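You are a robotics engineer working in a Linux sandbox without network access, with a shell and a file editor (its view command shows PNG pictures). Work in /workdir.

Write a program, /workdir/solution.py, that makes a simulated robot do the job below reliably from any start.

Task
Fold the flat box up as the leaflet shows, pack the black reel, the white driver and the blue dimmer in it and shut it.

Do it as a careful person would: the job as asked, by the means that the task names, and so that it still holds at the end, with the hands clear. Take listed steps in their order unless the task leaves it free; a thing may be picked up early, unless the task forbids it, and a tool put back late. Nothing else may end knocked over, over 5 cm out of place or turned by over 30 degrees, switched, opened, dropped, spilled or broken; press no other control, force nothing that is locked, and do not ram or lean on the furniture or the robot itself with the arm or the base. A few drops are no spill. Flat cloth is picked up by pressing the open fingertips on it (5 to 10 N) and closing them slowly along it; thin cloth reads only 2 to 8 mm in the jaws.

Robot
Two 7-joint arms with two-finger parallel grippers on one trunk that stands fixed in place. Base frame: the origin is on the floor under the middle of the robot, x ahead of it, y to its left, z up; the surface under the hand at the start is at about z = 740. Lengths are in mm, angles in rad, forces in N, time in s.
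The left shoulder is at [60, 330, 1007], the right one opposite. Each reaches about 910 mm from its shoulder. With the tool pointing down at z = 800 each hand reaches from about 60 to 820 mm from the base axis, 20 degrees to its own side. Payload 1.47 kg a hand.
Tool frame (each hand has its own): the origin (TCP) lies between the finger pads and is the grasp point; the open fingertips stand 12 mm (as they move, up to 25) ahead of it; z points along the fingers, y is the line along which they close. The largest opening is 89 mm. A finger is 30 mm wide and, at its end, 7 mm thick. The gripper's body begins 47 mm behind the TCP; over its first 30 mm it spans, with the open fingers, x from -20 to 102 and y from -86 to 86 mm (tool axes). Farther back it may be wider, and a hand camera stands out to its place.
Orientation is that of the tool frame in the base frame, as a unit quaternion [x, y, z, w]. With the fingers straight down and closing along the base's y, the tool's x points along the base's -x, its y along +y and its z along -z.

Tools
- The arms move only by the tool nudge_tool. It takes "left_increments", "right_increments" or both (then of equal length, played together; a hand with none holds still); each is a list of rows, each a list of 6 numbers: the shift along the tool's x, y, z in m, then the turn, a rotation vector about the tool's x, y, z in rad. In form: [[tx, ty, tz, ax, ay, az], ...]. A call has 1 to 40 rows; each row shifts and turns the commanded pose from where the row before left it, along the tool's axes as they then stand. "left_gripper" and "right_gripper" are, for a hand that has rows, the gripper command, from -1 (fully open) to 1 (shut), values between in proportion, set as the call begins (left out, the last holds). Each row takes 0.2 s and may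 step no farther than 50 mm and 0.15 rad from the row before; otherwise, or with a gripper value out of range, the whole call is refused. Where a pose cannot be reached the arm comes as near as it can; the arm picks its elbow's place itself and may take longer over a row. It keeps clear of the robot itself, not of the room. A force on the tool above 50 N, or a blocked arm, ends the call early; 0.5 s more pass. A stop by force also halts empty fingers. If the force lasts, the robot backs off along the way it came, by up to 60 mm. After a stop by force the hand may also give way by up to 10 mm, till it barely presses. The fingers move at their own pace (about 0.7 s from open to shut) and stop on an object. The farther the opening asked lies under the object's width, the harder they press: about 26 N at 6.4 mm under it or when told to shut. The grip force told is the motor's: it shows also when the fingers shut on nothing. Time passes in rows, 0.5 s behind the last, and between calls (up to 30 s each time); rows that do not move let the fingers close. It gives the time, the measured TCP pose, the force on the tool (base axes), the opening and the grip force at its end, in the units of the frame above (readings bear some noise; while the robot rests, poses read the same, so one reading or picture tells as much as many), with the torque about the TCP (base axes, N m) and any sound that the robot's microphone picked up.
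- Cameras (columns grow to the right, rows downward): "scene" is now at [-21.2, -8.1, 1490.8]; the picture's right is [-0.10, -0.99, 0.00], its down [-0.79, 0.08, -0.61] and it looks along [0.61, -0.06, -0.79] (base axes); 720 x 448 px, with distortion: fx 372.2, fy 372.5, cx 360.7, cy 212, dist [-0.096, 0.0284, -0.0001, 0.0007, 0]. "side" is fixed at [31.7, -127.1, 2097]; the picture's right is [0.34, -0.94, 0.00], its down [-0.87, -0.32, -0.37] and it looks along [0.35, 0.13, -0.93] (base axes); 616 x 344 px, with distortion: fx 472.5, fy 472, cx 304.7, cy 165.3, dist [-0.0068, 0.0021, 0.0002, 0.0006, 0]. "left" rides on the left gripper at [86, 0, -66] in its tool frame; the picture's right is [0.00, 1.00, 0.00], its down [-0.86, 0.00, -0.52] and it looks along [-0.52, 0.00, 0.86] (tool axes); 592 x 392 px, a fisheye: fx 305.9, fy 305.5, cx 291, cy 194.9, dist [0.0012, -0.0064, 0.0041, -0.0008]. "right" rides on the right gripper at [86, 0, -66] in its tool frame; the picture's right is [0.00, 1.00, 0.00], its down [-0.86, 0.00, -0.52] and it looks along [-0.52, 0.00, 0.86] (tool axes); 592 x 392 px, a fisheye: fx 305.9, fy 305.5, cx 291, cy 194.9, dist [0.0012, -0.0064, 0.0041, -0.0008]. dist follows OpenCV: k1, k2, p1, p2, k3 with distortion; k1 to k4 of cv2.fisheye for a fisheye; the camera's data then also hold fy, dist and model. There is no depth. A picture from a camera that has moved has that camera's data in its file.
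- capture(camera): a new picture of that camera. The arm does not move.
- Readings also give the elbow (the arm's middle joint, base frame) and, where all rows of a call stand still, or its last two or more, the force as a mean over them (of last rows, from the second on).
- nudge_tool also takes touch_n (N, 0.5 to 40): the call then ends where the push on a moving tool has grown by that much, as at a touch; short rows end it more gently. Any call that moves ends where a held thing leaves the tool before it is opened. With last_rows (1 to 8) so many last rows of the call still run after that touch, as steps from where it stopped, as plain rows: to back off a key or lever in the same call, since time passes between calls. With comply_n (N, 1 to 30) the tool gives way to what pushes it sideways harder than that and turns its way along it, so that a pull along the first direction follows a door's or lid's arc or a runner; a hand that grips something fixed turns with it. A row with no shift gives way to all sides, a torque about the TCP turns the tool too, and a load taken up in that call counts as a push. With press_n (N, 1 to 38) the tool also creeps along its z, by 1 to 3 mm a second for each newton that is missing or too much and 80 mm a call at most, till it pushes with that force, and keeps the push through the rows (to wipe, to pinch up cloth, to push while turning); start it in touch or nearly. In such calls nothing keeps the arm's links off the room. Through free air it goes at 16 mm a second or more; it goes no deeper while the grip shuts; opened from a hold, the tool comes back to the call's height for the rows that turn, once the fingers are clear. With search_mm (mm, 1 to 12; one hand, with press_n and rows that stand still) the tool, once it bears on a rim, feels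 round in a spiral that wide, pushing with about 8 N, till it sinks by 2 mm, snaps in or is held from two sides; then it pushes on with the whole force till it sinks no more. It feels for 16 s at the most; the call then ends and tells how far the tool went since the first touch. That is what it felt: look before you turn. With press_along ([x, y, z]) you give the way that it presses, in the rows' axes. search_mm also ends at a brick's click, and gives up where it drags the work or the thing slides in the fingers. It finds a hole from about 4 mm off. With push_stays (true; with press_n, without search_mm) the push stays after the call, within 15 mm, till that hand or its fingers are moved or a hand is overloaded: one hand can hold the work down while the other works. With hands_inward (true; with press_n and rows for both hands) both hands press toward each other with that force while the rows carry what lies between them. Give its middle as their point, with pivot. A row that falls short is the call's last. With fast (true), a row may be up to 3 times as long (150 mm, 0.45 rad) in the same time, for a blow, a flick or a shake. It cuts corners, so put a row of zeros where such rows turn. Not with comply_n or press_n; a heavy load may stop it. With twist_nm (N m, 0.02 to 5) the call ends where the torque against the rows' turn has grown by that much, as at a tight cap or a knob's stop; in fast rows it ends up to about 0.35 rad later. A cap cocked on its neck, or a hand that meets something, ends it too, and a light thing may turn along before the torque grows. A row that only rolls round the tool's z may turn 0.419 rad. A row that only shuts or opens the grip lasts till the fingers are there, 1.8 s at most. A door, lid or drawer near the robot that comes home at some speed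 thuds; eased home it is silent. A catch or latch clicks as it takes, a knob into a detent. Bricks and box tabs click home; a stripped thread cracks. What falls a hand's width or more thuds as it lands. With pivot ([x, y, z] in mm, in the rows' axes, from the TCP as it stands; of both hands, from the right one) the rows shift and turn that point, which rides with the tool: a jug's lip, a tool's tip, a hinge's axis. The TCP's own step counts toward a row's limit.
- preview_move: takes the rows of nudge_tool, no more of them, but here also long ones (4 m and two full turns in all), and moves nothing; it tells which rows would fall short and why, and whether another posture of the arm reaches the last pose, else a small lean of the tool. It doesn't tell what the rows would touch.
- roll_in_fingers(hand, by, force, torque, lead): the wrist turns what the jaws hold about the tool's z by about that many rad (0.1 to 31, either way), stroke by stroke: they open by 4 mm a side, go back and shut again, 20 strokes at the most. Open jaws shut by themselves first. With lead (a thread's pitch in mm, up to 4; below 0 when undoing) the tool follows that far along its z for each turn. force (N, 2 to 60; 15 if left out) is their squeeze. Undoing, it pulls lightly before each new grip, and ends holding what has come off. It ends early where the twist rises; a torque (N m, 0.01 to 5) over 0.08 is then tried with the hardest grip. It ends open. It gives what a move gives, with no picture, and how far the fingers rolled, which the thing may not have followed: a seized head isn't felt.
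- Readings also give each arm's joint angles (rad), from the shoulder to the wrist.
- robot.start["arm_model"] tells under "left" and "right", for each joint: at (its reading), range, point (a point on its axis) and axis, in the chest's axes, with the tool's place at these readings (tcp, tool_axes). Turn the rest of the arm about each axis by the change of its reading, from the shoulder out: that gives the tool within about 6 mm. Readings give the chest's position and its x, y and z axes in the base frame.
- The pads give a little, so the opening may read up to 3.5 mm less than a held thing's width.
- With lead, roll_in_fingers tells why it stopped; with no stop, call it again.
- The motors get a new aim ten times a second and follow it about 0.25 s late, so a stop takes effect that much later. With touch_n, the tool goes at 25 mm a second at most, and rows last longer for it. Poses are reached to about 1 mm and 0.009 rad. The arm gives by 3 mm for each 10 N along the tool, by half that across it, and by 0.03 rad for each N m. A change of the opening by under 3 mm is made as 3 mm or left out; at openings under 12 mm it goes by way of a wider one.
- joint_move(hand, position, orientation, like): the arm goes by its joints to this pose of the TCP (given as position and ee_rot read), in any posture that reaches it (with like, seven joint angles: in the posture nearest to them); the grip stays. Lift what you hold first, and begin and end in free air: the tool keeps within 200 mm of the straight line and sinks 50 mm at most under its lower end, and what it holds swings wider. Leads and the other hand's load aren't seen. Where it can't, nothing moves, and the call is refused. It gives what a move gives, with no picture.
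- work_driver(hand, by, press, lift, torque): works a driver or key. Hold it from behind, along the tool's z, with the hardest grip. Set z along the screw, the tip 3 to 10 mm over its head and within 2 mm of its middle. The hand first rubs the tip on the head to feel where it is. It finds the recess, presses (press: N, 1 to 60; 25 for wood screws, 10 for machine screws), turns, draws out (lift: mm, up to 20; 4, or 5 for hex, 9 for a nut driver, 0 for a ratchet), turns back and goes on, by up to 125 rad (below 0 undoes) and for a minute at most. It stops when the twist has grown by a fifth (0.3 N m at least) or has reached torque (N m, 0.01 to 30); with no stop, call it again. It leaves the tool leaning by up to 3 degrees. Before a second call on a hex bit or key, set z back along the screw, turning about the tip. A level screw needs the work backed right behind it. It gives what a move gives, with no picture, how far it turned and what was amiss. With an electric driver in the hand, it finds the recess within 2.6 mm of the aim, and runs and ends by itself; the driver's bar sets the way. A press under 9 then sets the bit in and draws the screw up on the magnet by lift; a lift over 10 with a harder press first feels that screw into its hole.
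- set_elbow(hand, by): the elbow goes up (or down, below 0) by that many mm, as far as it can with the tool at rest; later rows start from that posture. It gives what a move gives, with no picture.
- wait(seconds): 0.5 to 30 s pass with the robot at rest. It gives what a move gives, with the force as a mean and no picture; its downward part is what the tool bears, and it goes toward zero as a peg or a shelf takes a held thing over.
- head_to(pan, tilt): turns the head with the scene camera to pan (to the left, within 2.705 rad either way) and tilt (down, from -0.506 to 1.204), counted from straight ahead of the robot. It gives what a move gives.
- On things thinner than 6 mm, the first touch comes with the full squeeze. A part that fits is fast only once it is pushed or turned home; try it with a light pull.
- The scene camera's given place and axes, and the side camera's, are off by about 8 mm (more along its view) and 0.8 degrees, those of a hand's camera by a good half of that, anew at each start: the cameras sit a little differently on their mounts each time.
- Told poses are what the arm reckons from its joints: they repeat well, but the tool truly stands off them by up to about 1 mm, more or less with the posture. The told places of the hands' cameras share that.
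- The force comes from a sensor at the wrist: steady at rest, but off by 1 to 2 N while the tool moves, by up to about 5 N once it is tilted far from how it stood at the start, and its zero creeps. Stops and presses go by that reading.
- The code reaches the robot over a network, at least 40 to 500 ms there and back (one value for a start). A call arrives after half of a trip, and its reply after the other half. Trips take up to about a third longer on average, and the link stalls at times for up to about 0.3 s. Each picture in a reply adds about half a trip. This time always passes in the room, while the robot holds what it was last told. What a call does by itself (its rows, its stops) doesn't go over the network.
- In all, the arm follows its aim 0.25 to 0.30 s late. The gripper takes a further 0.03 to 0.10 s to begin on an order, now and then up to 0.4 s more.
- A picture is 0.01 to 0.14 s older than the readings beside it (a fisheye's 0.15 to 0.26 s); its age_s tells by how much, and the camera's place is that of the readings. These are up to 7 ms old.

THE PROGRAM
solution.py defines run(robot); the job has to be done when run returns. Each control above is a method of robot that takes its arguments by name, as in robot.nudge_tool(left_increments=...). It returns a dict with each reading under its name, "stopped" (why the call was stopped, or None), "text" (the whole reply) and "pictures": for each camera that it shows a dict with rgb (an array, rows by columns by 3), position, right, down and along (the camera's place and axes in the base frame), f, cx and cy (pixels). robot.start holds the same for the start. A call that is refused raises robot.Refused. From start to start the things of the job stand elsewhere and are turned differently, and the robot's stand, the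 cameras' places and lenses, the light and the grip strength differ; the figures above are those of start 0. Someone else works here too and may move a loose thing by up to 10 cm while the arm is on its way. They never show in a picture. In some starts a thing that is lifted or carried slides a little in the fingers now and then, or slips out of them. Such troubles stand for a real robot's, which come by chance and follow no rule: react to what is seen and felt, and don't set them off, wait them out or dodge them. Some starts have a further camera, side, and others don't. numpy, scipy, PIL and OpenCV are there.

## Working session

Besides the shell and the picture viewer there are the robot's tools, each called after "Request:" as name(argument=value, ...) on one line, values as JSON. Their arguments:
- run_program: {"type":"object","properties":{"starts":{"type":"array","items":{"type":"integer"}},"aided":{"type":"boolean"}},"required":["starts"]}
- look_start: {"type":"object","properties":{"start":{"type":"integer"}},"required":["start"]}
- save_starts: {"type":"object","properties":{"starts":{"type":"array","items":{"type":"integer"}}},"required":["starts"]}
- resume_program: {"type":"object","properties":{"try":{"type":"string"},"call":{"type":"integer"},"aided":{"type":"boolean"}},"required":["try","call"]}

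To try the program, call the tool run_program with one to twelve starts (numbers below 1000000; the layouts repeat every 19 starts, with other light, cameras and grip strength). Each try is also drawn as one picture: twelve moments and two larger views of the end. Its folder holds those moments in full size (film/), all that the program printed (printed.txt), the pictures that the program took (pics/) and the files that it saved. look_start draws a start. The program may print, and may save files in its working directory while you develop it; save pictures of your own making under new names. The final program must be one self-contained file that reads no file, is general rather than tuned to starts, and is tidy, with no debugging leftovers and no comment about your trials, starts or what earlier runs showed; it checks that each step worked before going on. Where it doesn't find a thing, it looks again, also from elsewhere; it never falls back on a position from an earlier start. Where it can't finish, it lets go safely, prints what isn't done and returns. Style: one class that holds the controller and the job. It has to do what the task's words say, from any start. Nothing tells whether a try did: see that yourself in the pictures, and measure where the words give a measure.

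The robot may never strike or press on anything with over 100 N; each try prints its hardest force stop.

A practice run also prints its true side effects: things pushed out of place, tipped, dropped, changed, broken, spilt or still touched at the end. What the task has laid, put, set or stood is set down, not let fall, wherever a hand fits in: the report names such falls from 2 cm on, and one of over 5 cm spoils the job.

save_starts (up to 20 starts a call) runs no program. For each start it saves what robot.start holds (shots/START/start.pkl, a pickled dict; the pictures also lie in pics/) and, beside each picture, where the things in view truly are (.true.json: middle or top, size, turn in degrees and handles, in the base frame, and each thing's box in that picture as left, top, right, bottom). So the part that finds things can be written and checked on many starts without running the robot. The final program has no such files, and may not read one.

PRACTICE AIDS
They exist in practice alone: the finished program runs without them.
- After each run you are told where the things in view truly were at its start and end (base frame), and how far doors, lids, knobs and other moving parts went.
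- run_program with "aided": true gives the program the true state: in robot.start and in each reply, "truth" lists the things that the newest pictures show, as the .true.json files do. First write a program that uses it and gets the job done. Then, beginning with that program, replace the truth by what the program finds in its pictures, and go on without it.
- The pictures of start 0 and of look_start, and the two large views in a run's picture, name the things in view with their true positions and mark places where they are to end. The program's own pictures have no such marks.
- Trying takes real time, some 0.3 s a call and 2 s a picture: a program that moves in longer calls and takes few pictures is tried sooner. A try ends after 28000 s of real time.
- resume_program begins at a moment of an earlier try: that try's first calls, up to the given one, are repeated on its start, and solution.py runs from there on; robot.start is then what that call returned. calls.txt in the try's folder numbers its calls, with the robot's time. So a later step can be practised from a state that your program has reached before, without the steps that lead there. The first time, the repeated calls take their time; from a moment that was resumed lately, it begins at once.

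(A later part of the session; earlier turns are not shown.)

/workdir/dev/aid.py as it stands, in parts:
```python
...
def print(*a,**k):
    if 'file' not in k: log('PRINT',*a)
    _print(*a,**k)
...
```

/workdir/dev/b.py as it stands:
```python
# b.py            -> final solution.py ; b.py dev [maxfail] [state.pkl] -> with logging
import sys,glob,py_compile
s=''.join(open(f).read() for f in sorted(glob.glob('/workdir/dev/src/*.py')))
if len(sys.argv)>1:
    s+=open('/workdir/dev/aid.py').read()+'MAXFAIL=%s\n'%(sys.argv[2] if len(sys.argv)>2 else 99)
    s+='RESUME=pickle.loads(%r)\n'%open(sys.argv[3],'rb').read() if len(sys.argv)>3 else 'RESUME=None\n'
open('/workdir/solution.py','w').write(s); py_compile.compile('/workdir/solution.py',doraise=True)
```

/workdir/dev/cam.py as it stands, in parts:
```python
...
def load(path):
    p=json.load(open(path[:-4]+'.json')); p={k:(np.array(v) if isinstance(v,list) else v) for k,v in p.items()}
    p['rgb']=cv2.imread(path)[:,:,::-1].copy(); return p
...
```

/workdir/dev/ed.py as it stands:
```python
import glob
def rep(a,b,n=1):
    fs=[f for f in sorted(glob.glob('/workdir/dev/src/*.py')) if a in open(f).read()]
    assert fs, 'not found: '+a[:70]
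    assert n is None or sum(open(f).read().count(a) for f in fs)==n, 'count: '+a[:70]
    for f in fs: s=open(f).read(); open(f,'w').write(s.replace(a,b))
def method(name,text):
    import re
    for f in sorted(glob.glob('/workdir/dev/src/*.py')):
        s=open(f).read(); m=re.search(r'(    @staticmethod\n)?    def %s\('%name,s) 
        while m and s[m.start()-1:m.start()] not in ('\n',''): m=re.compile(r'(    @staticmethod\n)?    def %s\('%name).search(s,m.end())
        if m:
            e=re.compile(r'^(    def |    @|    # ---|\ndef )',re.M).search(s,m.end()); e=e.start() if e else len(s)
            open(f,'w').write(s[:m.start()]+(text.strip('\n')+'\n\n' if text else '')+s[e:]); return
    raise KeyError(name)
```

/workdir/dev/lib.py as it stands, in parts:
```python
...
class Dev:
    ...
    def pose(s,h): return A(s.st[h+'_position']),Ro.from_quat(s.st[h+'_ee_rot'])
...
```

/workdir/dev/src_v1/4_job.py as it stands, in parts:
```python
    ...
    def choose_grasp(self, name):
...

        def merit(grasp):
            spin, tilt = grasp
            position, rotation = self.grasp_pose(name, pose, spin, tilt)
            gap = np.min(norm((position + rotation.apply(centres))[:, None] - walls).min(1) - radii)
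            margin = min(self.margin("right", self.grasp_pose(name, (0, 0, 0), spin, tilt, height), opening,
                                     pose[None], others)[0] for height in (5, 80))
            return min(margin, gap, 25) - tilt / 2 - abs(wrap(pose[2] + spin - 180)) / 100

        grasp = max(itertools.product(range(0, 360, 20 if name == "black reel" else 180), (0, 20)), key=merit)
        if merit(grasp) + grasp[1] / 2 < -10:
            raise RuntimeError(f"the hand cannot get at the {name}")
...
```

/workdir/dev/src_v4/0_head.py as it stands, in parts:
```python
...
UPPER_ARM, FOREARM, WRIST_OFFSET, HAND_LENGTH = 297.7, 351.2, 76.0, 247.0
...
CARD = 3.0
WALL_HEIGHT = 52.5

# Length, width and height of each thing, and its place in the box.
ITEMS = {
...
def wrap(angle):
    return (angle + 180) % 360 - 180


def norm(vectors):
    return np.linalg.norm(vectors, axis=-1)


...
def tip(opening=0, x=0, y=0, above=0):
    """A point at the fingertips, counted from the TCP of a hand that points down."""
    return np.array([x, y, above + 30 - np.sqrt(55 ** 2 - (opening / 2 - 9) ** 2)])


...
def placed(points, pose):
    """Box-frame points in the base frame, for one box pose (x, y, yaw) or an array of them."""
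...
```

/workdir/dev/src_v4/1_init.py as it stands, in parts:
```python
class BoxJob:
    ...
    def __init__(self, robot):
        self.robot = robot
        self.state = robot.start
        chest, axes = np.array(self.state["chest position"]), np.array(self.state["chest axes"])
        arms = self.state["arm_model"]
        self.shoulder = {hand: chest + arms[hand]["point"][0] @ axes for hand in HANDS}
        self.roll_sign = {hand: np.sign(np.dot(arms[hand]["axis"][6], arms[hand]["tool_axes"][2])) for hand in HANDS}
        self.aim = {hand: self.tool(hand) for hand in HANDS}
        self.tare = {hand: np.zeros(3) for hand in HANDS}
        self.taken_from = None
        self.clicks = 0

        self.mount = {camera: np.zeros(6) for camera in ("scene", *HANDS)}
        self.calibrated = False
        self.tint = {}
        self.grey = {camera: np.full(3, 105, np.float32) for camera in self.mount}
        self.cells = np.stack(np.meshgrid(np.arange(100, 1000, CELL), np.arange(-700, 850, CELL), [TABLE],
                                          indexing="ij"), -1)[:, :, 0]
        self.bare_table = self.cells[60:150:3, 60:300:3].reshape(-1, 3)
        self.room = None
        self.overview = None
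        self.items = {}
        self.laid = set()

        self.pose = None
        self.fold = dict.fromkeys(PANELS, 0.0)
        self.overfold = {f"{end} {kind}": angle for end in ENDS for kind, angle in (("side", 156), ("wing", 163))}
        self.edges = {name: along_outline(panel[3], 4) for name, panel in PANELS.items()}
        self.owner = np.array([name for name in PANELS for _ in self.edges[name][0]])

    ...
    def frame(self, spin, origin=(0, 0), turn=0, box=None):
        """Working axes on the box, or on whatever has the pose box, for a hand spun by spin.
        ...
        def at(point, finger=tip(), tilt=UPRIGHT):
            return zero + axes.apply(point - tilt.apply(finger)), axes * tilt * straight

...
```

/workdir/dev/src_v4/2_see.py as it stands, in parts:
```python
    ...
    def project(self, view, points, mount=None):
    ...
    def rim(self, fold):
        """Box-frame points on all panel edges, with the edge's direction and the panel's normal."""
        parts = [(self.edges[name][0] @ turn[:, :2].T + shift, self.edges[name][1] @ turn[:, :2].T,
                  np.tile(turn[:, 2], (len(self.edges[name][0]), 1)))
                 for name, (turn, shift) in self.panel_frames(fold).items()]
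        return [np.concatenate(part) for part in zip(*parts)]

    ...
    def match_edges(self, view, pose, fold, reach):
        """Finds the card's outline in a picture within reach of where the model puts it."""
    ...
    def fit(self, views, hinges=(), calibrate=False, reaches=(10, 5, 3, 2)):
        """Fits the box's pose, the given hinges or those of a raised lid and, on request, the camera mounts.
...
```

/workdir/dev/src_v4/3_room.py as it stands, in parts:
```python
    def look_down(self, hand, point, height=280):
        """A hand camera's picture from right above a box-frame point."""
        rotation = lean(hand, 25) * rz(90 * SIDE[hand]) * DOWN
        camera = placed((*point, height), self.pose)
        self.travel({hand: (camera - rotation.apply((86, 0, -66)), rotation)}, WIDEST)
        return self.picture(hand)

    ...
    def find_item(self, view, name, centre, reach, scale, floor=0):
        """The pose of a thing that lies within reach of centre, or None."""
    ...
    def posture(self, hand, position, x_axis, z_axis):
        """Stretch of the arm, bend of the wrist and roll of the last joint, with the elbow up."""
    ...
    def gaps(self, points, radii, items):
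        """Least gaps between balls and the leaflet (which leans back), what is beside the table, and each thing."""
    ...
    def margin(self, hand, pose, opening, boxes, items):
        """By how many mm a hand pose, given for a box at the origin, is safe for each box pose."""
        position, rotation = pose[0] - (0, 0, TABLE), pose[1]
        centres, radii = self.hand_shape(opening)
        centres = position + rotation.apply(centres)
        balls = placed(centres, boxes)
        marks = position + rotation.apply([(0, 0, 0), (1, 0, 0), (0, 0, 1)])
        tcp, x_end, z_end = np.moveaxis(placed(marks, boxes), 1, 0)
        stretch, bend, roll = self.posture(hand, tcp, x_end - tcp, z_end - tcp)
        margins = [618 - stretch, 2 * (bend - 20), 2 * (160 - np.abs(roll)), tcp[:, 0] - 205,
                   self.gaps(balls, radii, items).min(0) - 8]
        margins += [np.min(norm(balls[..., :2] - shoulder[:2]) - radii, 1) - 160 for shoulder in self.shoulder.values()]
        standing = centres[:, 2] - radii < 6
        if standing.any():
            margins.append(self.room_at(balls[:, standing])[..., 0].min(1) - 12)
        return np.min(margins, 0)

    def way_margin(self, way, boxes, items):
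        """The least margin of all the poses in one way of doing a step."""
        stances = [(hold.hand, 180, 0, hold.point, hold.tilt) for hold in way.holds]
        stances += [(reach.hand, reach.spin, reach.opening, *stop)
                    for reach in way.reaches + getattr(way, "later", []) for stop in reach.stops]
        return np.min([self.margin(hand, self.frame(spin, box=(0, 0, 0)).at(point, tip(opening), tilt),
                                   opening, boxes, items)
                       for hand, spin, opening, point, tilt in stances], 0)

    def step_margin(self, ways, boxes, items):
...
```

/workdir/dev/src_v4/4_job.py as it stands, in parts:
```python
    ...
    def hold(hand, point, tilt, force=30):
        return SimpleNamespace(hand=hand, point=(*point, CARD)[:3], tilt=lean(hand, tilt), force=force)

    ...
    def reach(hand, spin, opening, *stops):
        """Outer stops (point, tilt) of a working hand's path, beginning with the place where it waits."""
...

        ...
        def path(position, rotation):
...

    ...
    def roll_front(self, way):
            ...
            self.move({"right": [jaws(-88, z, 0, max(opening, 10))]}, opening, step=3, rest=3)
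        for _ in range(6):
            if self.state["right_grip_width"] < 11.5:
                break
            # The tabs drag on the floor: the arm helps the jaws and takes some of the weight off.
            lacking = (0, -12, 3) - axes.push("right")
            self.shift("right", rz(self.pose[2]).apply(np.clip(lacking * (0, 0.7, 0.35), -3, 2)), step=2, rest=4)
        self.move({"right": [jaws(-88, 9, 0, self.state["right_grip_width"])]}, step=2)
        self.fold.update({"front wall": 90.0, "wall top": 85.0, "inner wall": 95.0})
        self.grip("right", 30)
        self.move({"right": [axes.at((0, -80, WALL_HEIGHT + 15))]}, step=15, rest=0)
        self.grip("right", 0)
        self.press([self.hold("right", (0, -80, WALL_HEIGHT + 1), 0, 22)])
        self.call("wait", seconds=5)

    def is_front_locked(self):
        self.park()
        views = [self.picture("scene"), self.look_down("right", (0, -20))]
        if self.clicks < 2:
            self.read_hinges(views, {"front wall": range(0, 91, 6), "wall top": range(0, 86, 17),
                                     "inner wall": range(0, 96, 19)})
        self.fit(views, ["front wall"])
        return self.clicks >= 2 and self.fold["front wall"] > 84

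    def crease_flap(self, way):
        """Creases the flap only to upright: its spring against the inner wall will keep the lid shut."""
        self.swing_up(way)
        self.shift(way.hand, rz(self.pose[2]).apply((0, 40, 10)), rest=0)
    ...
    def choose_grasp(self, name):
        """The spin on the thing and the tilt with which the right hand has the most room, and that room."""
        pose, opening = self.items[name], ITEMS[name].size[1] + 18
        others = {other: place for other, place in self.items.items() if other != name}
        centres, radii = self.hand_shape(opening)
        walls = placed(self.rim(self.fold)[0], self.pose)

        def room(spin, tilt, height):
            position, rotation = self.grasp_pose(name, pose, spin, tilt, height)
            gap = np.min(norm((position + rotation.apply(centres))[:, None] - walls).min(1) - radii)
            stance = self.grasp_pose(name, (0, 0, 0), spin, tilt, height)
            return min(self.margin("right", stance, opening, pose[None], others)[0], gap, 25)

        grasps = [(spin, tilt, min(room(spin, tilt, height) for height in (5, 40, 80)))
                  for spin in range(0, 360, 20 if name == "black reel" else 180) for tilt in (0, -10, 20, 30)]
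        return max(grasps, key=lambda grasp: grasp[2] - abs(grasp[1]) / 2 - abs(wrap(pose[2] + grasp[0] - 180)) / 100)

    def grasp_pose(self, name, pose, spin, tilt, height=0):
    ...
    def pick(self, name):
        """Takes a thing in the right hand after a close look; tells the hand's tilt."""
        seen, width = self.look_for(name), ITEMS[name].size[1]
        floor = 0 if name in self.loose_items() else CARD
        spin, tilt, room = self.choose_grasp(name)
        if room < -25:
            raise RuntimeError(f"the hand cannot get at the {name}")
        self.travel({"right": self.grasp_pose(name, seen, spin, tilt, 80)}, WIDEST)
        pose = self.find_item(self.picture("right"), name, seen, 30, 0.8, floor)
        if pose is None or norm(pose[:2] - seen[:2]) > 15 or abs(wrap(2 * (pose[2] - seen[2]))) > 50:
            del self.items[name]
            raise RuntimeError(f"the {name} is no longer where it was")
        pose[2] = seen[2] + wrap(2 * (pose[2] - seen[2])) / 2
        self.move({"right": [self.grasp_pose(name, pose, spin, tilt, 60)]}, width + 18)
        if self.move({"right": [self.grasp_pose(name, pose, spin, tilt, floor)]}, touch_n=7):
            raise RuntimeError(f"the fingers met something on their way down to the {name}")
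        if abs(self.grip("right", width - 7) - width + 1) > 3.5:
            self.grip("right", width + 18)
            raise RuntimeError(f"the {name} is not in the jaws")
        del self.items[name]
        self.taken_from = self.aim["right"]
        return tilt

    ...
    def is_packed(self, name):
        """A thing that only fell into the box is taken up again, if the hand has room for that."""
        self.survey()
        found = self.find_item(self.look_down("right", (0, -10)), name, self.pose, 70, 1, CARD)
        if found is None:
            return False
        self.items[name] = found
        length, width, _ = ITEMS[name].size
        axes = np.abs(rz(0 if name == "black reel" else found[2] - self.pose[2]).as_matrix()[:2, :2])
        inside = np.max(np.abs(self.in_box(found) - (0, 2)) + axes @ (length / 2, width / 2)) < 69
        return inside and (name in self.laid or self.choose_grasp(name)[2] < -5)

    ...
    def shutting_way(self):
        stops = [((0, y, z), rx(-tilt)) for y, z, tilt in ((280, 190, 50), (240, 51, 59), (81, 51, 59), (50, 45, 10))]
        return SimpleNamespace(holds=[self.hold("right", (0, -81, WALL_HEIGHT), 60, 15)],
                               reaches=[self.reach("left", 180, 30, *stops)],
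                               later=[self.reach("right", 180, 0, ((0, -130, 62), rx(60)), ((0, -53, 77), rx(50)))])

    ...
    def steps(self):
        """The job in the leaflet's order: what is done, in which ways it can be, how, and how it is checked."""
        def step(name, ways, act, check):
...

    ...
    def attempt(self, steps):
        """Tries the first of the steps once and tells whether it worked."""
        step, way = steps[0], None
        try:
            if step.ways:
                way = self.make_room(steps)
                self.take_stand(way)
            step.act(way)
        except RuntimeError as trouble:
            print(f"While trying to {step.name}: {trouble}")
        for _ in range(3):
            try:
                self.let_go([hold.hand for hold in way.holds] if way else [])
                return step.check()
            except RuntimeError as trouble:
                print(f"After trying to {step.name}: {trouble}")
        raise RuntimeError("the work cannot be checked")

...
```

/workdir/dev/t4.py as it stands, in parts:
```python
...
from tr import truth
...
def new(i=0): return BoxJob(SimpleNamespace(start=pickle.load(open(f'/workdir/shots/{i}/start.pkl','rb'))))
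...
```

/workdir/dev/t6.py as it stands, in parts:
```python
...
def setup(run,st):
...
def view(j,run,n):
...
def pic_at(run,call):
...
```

View /workdir/dev/a.png

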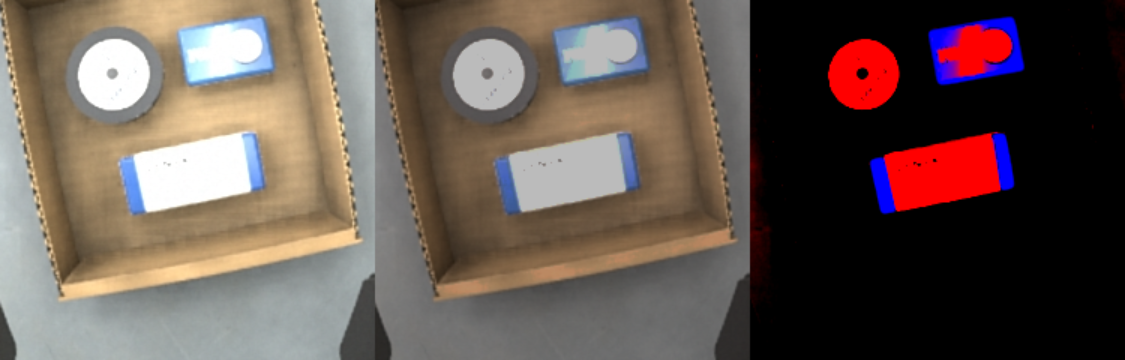

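```bash
cd /workdir && cat > dev/stretch.py <<'E'
import sys,os; sys.path.insert(0,'/workdir/dev')
from t6 import *
rows=[]
for d in sorted(glob.glob('/workdir/runs/04[5-9]*')+glob.glob('/workdir/runs/0[5-9]*')):
    if not os.path.exists(d+'/full.txt'): continue
    st=sorted(int(f.split('_')[-1][:-4]) for f in glob.glob(d+'/state_*.pkl')); txt=open(d+'/full.txt').read()
    bad=[int(x) for x in re.findall(r'! (\d+) .*out of reach',txt)]
    j=new(); S={s.name:s for s in j.steps()}
    for n,p,m in re.findall(r'(\d+)   at \[(.*?)\].*margins \[(.*?)\]',txt):
        n=int(n); p=np.array(p.split(),float); m=np.minimum(np.array(m.split(),float),20)
        k=max(x for x in st if x<=n); nxt=min([x for x in st if x>n]+[9999]); name=pickle.load(open(f'{d}/state_{k}.pkl','rb'))['step']
        w=S[name].ways[int(m.argmax())]; best=[]
        for r in w.reaches:
            for pt,tilt in r.stops:
                P,R=j.frame(r.spin,box=p).at(pt,tip(r.opening),tilt); s=j.posture(r.hand,P,*R.as_matrix().T[::2]); fl=P-247*R.as_matrix()[:,2]
                best.append((round(float(s[0])),r.hand,r.spin,P.round(),fl.round()))
        rows.append((*min(best,key=lambda b:b[0]),name,d[-11:],[b-n for b in bad if n<b<=nxt]))
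rows.sort(key=lambda r:r[0])
seen=set()
for r in rows:
    if (r[0]<250 or r[-1]) and r[5:7] not in seen: seen.add(r[5:7]); print(*r)
E
python3 dev/stretch.py | head -50
```

```text
136 left 180 [282. 207. 775.] [ 230.  212. 1016.] fold in the near back ear 047_start40 []
139 left 180 [297. 382. 775.] [ 269.  339. 1016.] fold in the near back ear 047_start46 []
146 left 180 [321. 372. 775.] [ 277.  345. 1016.] fold in the near back ear 047_start52 []
146 left 180 [237. 165. 775.] [ 187.  154. 1016.] fold in the near back ear 056_start97 [10]
148 left 180 [282. 357. 763.] [ 282.  357. 1010.] fold up the near wing 049_start62 []
149 left 180 [282. 366. 763.] [ 282.  366. 1010.] fold up the near wing 047_start40 []
149 left 180 [283. 302. 763.] [ 283.  302. 1010.] fold up the near wing 049_start68 []
154 left 180 [317. 287. 775.] [ 273.  261. 1016.] fold in the near back ear 045_start14 []
154 left 180 [289. 309. 763.] [ 289.  309. 1010.] fold up the near wing 046_start11 []
156 left 180 [290. 300. 763.] [ 290.  300. 1010.] fold up the near wing 045_start11 []
157 left 180 [291. 307. 763.] [ 291.  307. 1010.] fold up the near wing 56_start118 []
157 left 180 [292. 354. 763.] [ 292.  354. 1010.] fold up the near wing 56_start127 []
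158 left 180 [251. 194. 763.] [ 251.  194. 1010.] fold up the near wing 047_start53 []
159 left 180 [294. 306. 763.] [ 294.  306. 1010.] fold up the near wing 056_start61 []
162 left 180 [297. 353. 763.] [ 297.  353. 1010.] fold up the near wing 047_start39 []
163 left 180 [265. 173. 775.] [ 216.  157. 1016.] fold in the near back ear 049_start70 []
165 left 180 [268. 173. 775.] [ 219.  157. 1016.] fold in the near back ear 045_start13 []
165 left 180 [282. 182. 775.] [ 232.  171. 1016.] fold in the near back ear 049_start69 []
165 left 180 [300. 348. 763.] [ 300.  348. 1010.] fold up the near wing 049_start70 []
167 left 180 [266. 170. 775.] [ 217.  153. 1016.] fold in the near back ear 56_start127 []
169 left 180 [287. 180. 775.] [ 236.  169. 1016.] fold in the near back ear 049_start68 []
170 left 180 [305. 345. 763.] [ 305.  345. 1010.] fold up the near wing 045_start13 []
170 left 180 [344. 340. 775.] [ 301.  313. 1016.] fold in the near back ear /045_start9 []
170 left 180 [300. 281. 763.] [ 300.  281. 1010.] fold up the near wing 047_start45 []
170 left 180 [301. 280. 763.] [ 301.  280. 1010.] fold up the near wing 56_start140 []
172 left 180 [290. 179. 775.] [ 240.  168. 1016.] fold in the near back ear 045_start11 []
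174 left 180 [291. 176. 775.] [ 241.  166. 1016.] fold in the near back ear 046_start11 []
176 left 180 [350. 347. 775.] [ 306.  320. 1016.] fold in the near back ear 049_start66 []
177 left 180 [224. 137. 763.] [ 224.  137. 1010.] fold up the near side 056_start97 []
179 left 180 [314. 319. 763.] [ 314.  319. 1010.] fold up the near wing 049_start53 []
180 left 180 [328. 236. 775.] [ 281.  215. 1016.] fold in the near back ear 049_start63 []
182 right 180 [ 281. -139.  775.] [ 230. -143. 1016.] fold in the near front ear 047_start53 []
184 left 180 [258. 140. 775.] [ 209.  124. 1016.] fold in the near back ear 049_start62 []
186 left 180 [285. 184. 775.] [ 245.  153. 1016.] fold in the near back ear 047_start39 []
193 left 180 [325. 282. 763.] [ 325.  282. 1010.] fold up the near side 045_start14 []
195 left 180 [367. 328. 775.] [ 324.  301. 1016.] fold in the near back ear 047_start56 []
199 left 180 [340. 227. 775.] [ 324.  275. 1016.] fold in the far back ear 047_start40 []
199 left 270 [329. 377. 783.] [ 329.  377. 1030.] crease the flap 047_start40 []
202 left 180 [318. 434. 763.] [ 318.  434. 1010.] fold up the near wing 045_start10 []
202 left 180 [285. 142. 775.] [ 238.  123. 1016.] fold in the near back ear 56_start118 []
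203 left 180 [262. 107. 775.] [ 211.  103. 1016.] fold in the near back ear 047_start53 []
203 left 180 [285. 141. 775.] [ 237.  122. 1016.] fold in the near back ear 056_start61 []
203 left 180 [341. 219. 775.] [ 325.  268. 1016.] fold in the far back ear 056_start97 []
204 left 180 [363. 264. 775.] [ 319.  239. 1016.] fold in the near back ear 049_start46 []
204 left 180 [319. 436. 763.] [ 319.  436. 1010.] fold up the near wing 049_start67 []
205 left 270 [314. 449. 758.] [ 314.  449. 1005.] raise the back wall 047_start40 []
208 left 180 [324. 172. 775.] [ 276.  155. 1016.] fold in the near back ear 045_start12 []
208 left 180 [259. 101. 775.] [ 208.   95. 1016.] fold in the near back ear 049_start53 []
208 left 180 [344. 322. 763.] [ 344.  322. 1010.] fold up the near wing 049_start69 []
208 left 270 [332. 413. 763.] [ 332.  413. 1010.] crease the flap 056_start61 []
```

```bash
cd /workdir && mkdir -p dev/data/056_61 dev/data/056_140 && cp runs/056_start61/pics/* dev/data/056_61/ && cp runs/056_start140/pics/* dev/data/056_140/; sed -n '/^45[2-9] /,/^463 /p' runs/056_start61/full.txt | cut -c1-150 | head -22; python3 - <<'E'
import sys; sys.path.insert(0,'/workdir/dev')
from t6 import *
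run='056_start61'
j=setup(run,463); j.tint={}
caps=[int(l.split()[0]) for l in open(f'runs/{run}/calls.txt') if 'capture' in l and 450<int(l.split()[0])<=463]
V=[view(j,run,pic_at(run,c)) for c in caps[-2:]]; print(caps,j.pose,{k:round(a) for k,a in j.fold.items()})
ims=[]
for v,S in zip(V,(5,2.5)):
    im=cv2.resize(np.ascontiguousarray(v['rgb'][:,:,::-1]),None,fx=S,fy=S,interpolation=cv2.INTER_CUBIC)
    P=j.project(v,placed(j.rim(j.fold)[0],j.pose)); idx,ac,fo=j.match_edges(v,j.pose,j.fold,3)
    for p in P: cv2.circle(im,tuple(np.int32((p+.5)*S)),1,(0,0,255),-1)
    for i,a,f in zip(idx,ac,fo):
        p=P[i]+a*(f-P[i]@a); cv2.circle(im,tuple(np.int32((p+.5)*S)),2,(0,255,0),-1)
    c=np.int32(P.mean(0)*S); ims.append(cv2.getRectSubPix(im,(600,600),tuple(map(float,c))))
cv2.imwrite('dev/a.png',np.hstack(ims))
E
```

```text
452 shut  L[ 0.6 51.1 51.8] F[ 0.5 -1.8  0.1] w80.3 R[  0.1 -64.   79.9] F[ 0.2 -0.1 -0.1] w50.0 L=84 F=91 reel[375  75 751]/-128 iver[420  20 752]/12
453 shut  L[ 0.6 51.1 51.8] F[ 0.5 -1.8  0.1] w80.3 R[  -0.9 -124.4   89.8] F[-0.2 -0.3 -0. ] w50.0 
454 shut  L[ 0.7 49.3 45.6] F[ 0.8 -2.3 -1.6] w80.7 R[  -0.9 -124.3   89.8] F[-0.1 -0.2 -0. ] w50.0 BW=87 L=92 F=87 [411.  57.  13.]
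455 shut  L[ 0.8 64.6 60.4] F[ 0.9 -2.1 -0.1] w80.3 R[  -0.9 -124.3   89.8] F[-0.1 -0.2 -0.1] w50.0 [411.  58.  13.]
456 rise  L[  0.2  65.  125.9] F[ 0.8 -1.9 -0.1] w80.3 R[  -0.9 -124.2   89.7] F[-0.1 -0.2 -0. ] w50.0 
457 rise  L[  0.2  64.7 125.6] F[ 0.9 -1.9 -0. ] w80.3 R[   0.2 -124.3  125.6] F[ 0.1 -0.1  0.2] w50.0 
458 travel  
   J l [   9.  -23.  -24.  105.   -9.   96. -104.] [490. 108. 113.] e1.7
   J r [  9. -20.  -3. 105.  -1.  95. -84.] [491. 108. -85.] e1.8
459 park  
460 is_shut  
461 measure_lid  
462 travel  
   J r [ 23.  -9.   9. 131.  31.  48. -76.] [382.  59. -68.] e1.0
463 look_down  
[461, 463] [411.1  54.2  12.6] {'floor': 0, 'front wall': 92, 'wall top': 85, 'inner wall': 95, 'back wall': 82, 'lid': 94, 'flap': 88, 'near side': 90, 'near front ear': 95, 'near back ear': 92, 'near wing': 93, 'far side': 91, 'far front ear': 92, 'far back ear': 89, 'far wing': 93}
```

View /workdir/dev/a.png

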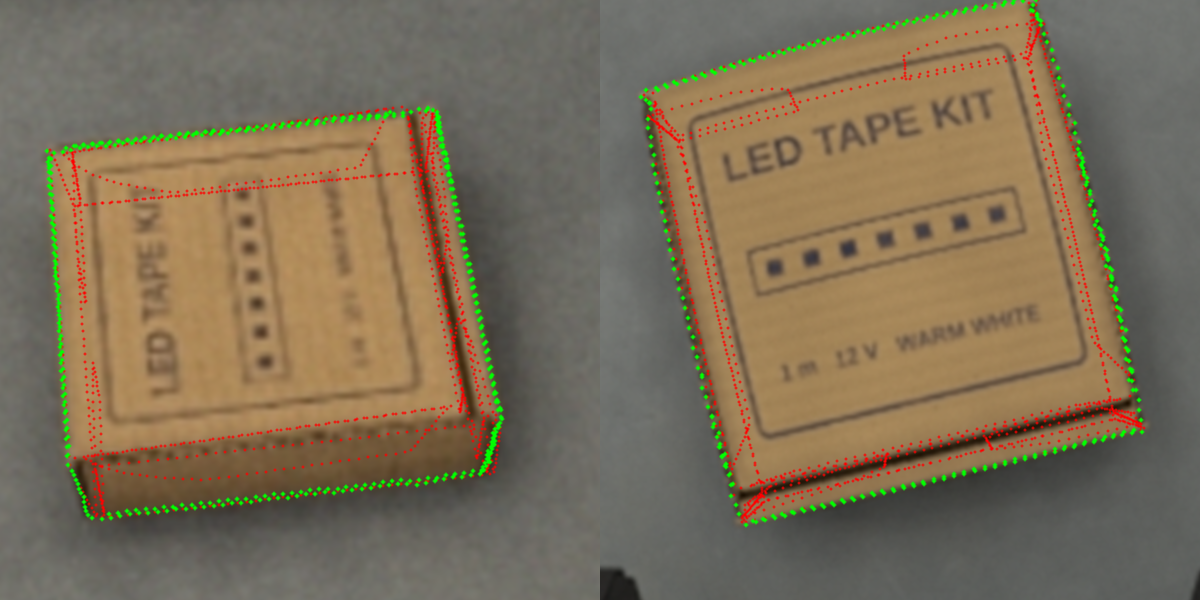

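```bash
cd /workdir && grep -h ' over ' runs/049*/log.txt runs/056*/log.txt | grep -o 'FW[0-9/]*' | tr '\n' ' '; sed -n '/def crease_flap/,/def measure_lid/p' dev/src/4_job.py; python3 - <<'E'
exec(open('/workdir/dev/ed.py').read())
rep('''        self.fit(views, ["front wall"])
        return self.clicks >= 2 and self.fold["front wall"] > 84
''','''        self.fit(views, ["front wall"])
        locked = self.clicks >= 2 and self.fold["front wall"] > 84
        if locked:
            self.fold.update(LOCKED_FRONT)
        return locked
''')
rep('''self.fold.update({"front wall": 90.0, "wall top": 85.0, "inner wall": 95.0})''','self.fold.update(LOCKED_FRONT)')
rep('''WALL_HEIGHT = 52.5
''','''WALL_HEIGHT = 52.5
LOCKED_FRONT = {"front wall": 89.5, "wall top": 88.0, "inner wall": 92.0}
''')
rep('self.hold("right", (0, -81, WALL_HEIGHT), 60, 15)','self.hold("right", (0, -79, WALL_HEIGHT), 60, 15)')
rep('''        found = self.find_item(self.look_down("right", (0, -10)), name, self.pose, 70, 1, CARD)
        if found is None:
            return False
''','''        for point in ((0, -10), (-70, -50), (0, -110)):
            found = self.find_item(self.look_down("right", point), name, self.pose, 70, 1, CARD)
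            if found is not None:
                break
        else:
            return False
''')
rep('''        margins = [618 - stretch, 2 * (bend - 20), 2 * (160 - np.abs(roll)), tcp[:, 0] - 205,
                   self.gaps(balls, radii, items).min(0) - 8]
''','''        flange = tcp - HAND_LENGTH * (z_end - tcp)
        margins = [618 - stretch, 2 * (bend - 20), 2 * (160 - np.abs(roll)), tcp[:, 0] - 205, flange[:, 0] - 205,
                   self.gaps(balls, radii, items).min(0) - 8]
''')
E
cat dev/t3.py
```

```text
FW88/89 FW90/89 FW92/89 FW89/89 FW89/89 FW88/89 FW88/89 FW88/89 FW48/48 FW89/89 FW88/89 FW88/89 FW92/89 FW89/89 FW94/89 FW89/89 FW92/89     def crease_flap(self, way):
        """Creases the flap only to upright: its spring against the inner wall will keep the lid shut."""
        self.swing_up(way)
        self.shift(way.hand, rz(self.pose[2]).apply((0, 40, 10)), rest=0)
        self.fold["flap"] = 45.0

    def is_flap_creased(self):
        views = [self.survey(), self.look_down("left", (0, 270))]
        self.read_hinges(views[1:], {"flap": range(0, 90, 3)})
        self.fit(views, ["flap"])
        return self.fold["flap"] > 22

    def lid_way(self):
        way = self.lifting_way("back wall", 214, 0, "left", 270, 70, None, gap=42)
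        way.reaches[0].stops = (*way.reaches[0].stops[:2], *(((0, y, z), rx(-tilt)) for y, z, tilt in (
            (198, 150, 60), (150, 67, 60), (155, 12, 35), (92, 58, 35), (252, 34, 35), (280, 190, 35))))
        way.reaches.append(self.reach("right", 180, 30, ((0, -83, HOVER), UPRIGHT), ((0, -83, 12), UPRIGHT)))
        way.later = [self.reach("right", 180, 50, ((*item.place, 8), UPRIGHT), ((*item.place, 80), UPRIGHT))
                     for item in ITEMS.values()]
        return way

    @staticmethod
    def on_lid(wall, lid, distance):
        """The point on the lid's outer face at a distance from its crease."""
        return np.array([0, 86.5 + 49.3 * cos(wall) + distance * cos(wall + lid) + 1.5 * sin(wall + lid),
                         1.5 + 49.3 * sin(wall) + distance * sin(wall + lid) - 1.5 * cos(wall + lid)])

    def raise_back(self, way):
        """Holds the box by its front wall, lifts the lid, slides down behind it and swings the back wall upright."""
        axes, edge = self.frame(*way.axes), tip(way.opening, 15)

        def behind(*stops):
            return [axes.at((86.5 - y, 0, z), edge, ry(-tilt)) for y, z, tilt in stops]

        arc = behind(*((86.5 + radius * cos(angle), 1.5 + radius * sin(angle), 35)
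                       for angle, radius in ((18, 59), (30, 61), (45, 64), (60, 66), (78, 66), (96, 66))))
        self.pinch(way.reaches[1])
        self.swing_up(way, 58)
        # The hand leans far back while its body passes the lid's end.
        down = behind((190, 162, 60), (143, 80, 60), (144, 50, 48))
        if not self.move({"left": down + arc}, step=5, turn=4, touch_n=12):
            self.call("wait", seconds=8)
            self.move({"left": arc[:1:-1]}, step=8, rest=0)
        self.move({"left": behind((160, 40, 35), (240, 43, 35), (266, 200, 35))}, step=12)
        self.fold.update({"back wall": 45.0, "lid": 30.0})

    def measure_lid(self):
import pickle,time,sys,glob
sys.path.insert(0,'/workdir/dev')
from tr import truth
exec(''.join(open(f).read() for f in sorted(glob.glob('/workdir/dev/src/*.py'))))
np.set_printoptions(precision=0,suppress=True,linewidth=200)
L=[(355,490,688,248,812,-148),(245,540,580,408,648,-8),(190,508,584,416,528,-8),(345,448,722,320,745,-112),(240,552,584,448,648,32),(200,512,580,292,660,-116),(245,560,740,340,640,-64),(250,428,708,292,660,-128),(340,644,628,500,728,100),(290,608,780,420,768,-92),(255,568,708,428,704,0),(185,480,628,340,664,-80),(295,440,628,336,668,-80),(185,520,580,192,672,-212),(310,652,728,548,760,132),(190,492,660,236,608,-180),(345,572,840,400,800,-12),(315,580,768,420,736,4),(295,572,688,388,768,-24)]
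for i in map(int,sys.argv[1:]):
    j=BoxJob(SimpleNamespace(start=pickle.load(open(f'shots/{i}/start.pkl','rb')))); T=truth(i)
    e,l,x0,y0,x1,y1=L[i]; X,Y=j.cells[...,0],j.cells[...,1]
    table=(X>e)&(Y<l)&(X<e+700); tall=(Y<y0)&(Y>y1)&(X>x0+(x1-x0)*(Y-y0)/(y1-y0))
    j.room=np.dstack([-distance_from(table),distance_from(tall),distance_from(~table&(X>e+60))+10])
    j.pose=np.r_[T['flat box']['centre'][:2],T['flat box']['yaw']]
    j.items={n:np.r_[T[n]['centre'][:2],T[n]['yaw']] for n in ITEMS}
    todo=[s for s in j.steps() if s.ways]; o=[]; t=time.time()
    while todo:
        s=todo[0]; M=lambda:[min(20,j.way_margin(w,j.pose[None],j.items)[0]) for w in s.ways]
        w=s.ways[0]; w.panel=getattr(w,'panel','lid'); tag=''.join(a[0] for a in w.panel.split())
        if max(M())<0:
            g,m=j.best_place(todo,j.items)
            if m<4: o.append('[free %d]'%j.best_place(todo,{})[1])
            j.pose=g; o.append('->%s'%g.round())
        o.append(tag+(':%d'%max(M()) if max(M())<6 else ''))
        j.fold[w.panel]=90
        if w.panel=='back wall': j.fold.update({'back wall':48,'lid':30})
        if 'side' in w.panel: j.fold.update({n:-42 for n,p in PANELS.items() if p[0]==w.panel})
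        if w.panel=='front wall': j.fold.update({'wall top':90,'inner wall':90})
        todo.pop(0)
    print(i,' '.join(o),'%.0fs'%(time.time()-t))
```

```bash
cd /workdir && python3 - <<'E'
exec(open('/workdir/dev/ed.py').read())
rep('''        self.laid = set()
''','''        self.laid = set()
        self.dead_ends = []
        self.grasps_tried = []
''')
rep('''        """The least margin of all the poses in one way of doing a step."""''','''        """The least margin of all the poses in one way of doing a step; there is none where it was out of reach."""''')
rep('''        return np.min([self.margin(hand, self.frame(spin, box=(0, 0, 0)).at(point, tip(opening), tilt),
                                   opening, boxes, items)
                       for hand, spin, opening, point, tilt in stances], 0)
''','''        margins = [self.margin(hand, self.frame(spin, box=(0, 0, 0)).at(point, tip(opening), tilt),
                               opening, boxes, items)
                   for hand, spin, opening, point, tilt in stances]
        margins += [norm((boxes - pose) * (1, 1, 2)) - 25 for tried, pose in self.dead_ends if tried is way]
        return np.min(margins, 0)
''')
rep('''            print(f"While trying to {step.name}: {trouble}")
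''','''            print(f"While trying to {step.name}: {trouble}")
            if "out of reach" in str(trouble):
                self.dead_ends.append((way, self.pose))
''')
rep('''        grasps = [(spin, tilt, min(room(spin, tilt, height) for height in (5, 40, 80)))
                  for spin in range(0, 360, 20 if name == "black reel" else 180) for tilt in (0, -10, 20, 30)]
        return max(grasps, key=lambda grasp: grasp[2] - abs(grasp[1]) / 2 - abs(wrap(pose[2] + grasp[0] - 180)) / 100)
''','''        def merit(grasp):
            spin, tilt, space = grasp
            tries = sum(norm(place - pose[:2]) < 15 and abs(wrap(yaw - pose[2] - spin)) < 45 and lean_by == tilt
                        for place, yaw, lean_by in self.grasps_tried)
            return space - abs(tilt) / 2 - abs(wrap(pose[2] + spin - 180)) / 100 - 10 * tries

        return max(((spin, tilt, min(room(spin, tilt, height) for height in (5, 40, 80)))
                    for spin in range(0, 360, 20 if name == "black reel" else 180) for tilt in (0, -10, 20, 30)),
                   key=merit)
''')
rep('''        """The spin on the thing and the tilt with which the right hand has the most room, and that room."""''',
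'''        """The spin on the thing and the tilt that suit the right hand best, untried ones first, and their room."""''')
rep('''            raise RuntimeError(f"the hand cannot get at the {name}")
''','''            raise RuntimeError(f"the hand cannot get at the {name}")
        self.grasps_tried.append((seen[:2], seen[2] + spin, tilt))
''')
E
time python3 dev/t3.py $(seq 0 18)
```

```text
0 ns:0 fs fbe nbe ->[479. 103. -12.] ffe nfe fw nw fw f bw l 4s
1 ns fs fbe nbe:3 [free 16] ->[401. 186.  -6.] ffe nfe ->[449. 186.   0.] fw ->[521.  42.  24.] nw fw f bw l 11s
2 ns:0 ->[329.  90.  18.] fs fbe [free 15] ->[385.  90.   0.] nbe:4 ffe:3 nfe fw ->[401.  90.  -6.] nw ->[393.  90.  12.] fw f bw l 15s
3 ns ->[489. -15.  -6.] fs fbe nbe ffe nfe fw nw ->[481. -15.   0.] fw f bw l 11s
4 ns:5 fs fbe nbe ->[425.  66.   0.] ffe nfe fw nw ->[385.  78.   6.] fw f bw l 8s
5 ns fs fbe nbe:1 ffe:4 nfe:3 ->[447.  88.   6.] fw nw fw f bw l 3s
6 ns ->[424. 216. -24.] fs fbe nbe:3 ffe nfe ->[472. 204.  -6.] fw ->[424. 144.  -6.] nw fw f bw l 14s
7 ns fs fbe nbe ->[433.  28.   0.] ffe nfe fw nw fw f bw l 6s
8 ->[517. 233.  24.] ns fs:1 ->[421. 293. -12.] fbe nbe:4 ->[421. 221. -18.] ffe:5 nfe ->[413. 269.   0.] fw ->[445. 137. -18.] nw ->[413. 137.   0.] fw f bw l 19s
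9 ns fs:3 fbe nbe:3 ffe nfe ->[464. 250.  -6.] fw ->[424. 142. -12.] nw fw f bw l 6s
10 ns fs fbe nbe ->[405. 166. -12.] ffe nfe fw:4 nw fw f bw l:5 4s
11 ->[389.  93. -18.] ns fs ->[413.  81.  12.] fbe nbe ffe nfe fw ->[485.  69.  18.] nw fw f bw l 13s
12 ->[478.  83.  12.] ns fs:1 ->[374.  11.   0.] fbe nbe ffe nfe fw ->[422.  11. -12.] nw ->[414.  11.   6.] fw f bw l 13s
13 ns fs:1 ->[442.  78.  24.] fbe nbe ->[442.  78.  -6.] ffe nfe fw nw fw f bw l 8s
14 ->[497. 249.  -6.] ns fs fbe nbe:0 ->[425. 237. -30.] ffe nfe ->[401. 273.   0.] fw ->[433. 141. -12.] nw fw f bw l 13s
15 ns:0 fs fbe ->[392. -21.   0.] nbe ffe nfe fw nw fw f bw l 4s
16 ->[534. 184. -18.] ns fs:5 fbe nbe ->[462. 124. -12.] ffe nfe fw nw fw f bw l 9s
17 ns fs fbe ->[502. 170.  30.] nbe ->[398. 182.  -6.] ffe nfe fw ->[446. 122. -12.] nw fw f bw l 10s
18 ns ->[442. 196. -24.] fs fbe nbe:4 ffe nfe ->[418. 148. -12.] fw nw fw f bw l 11s
real	3m2.967s
user	2m46.924s
sys	0m13.220s
```

```bash
cd /workdir && python3 dev/b.py dev 6 && awk 'length>120{print FILENAME": "FNR}' dev/src/*.py
```

```text
(no output)
```

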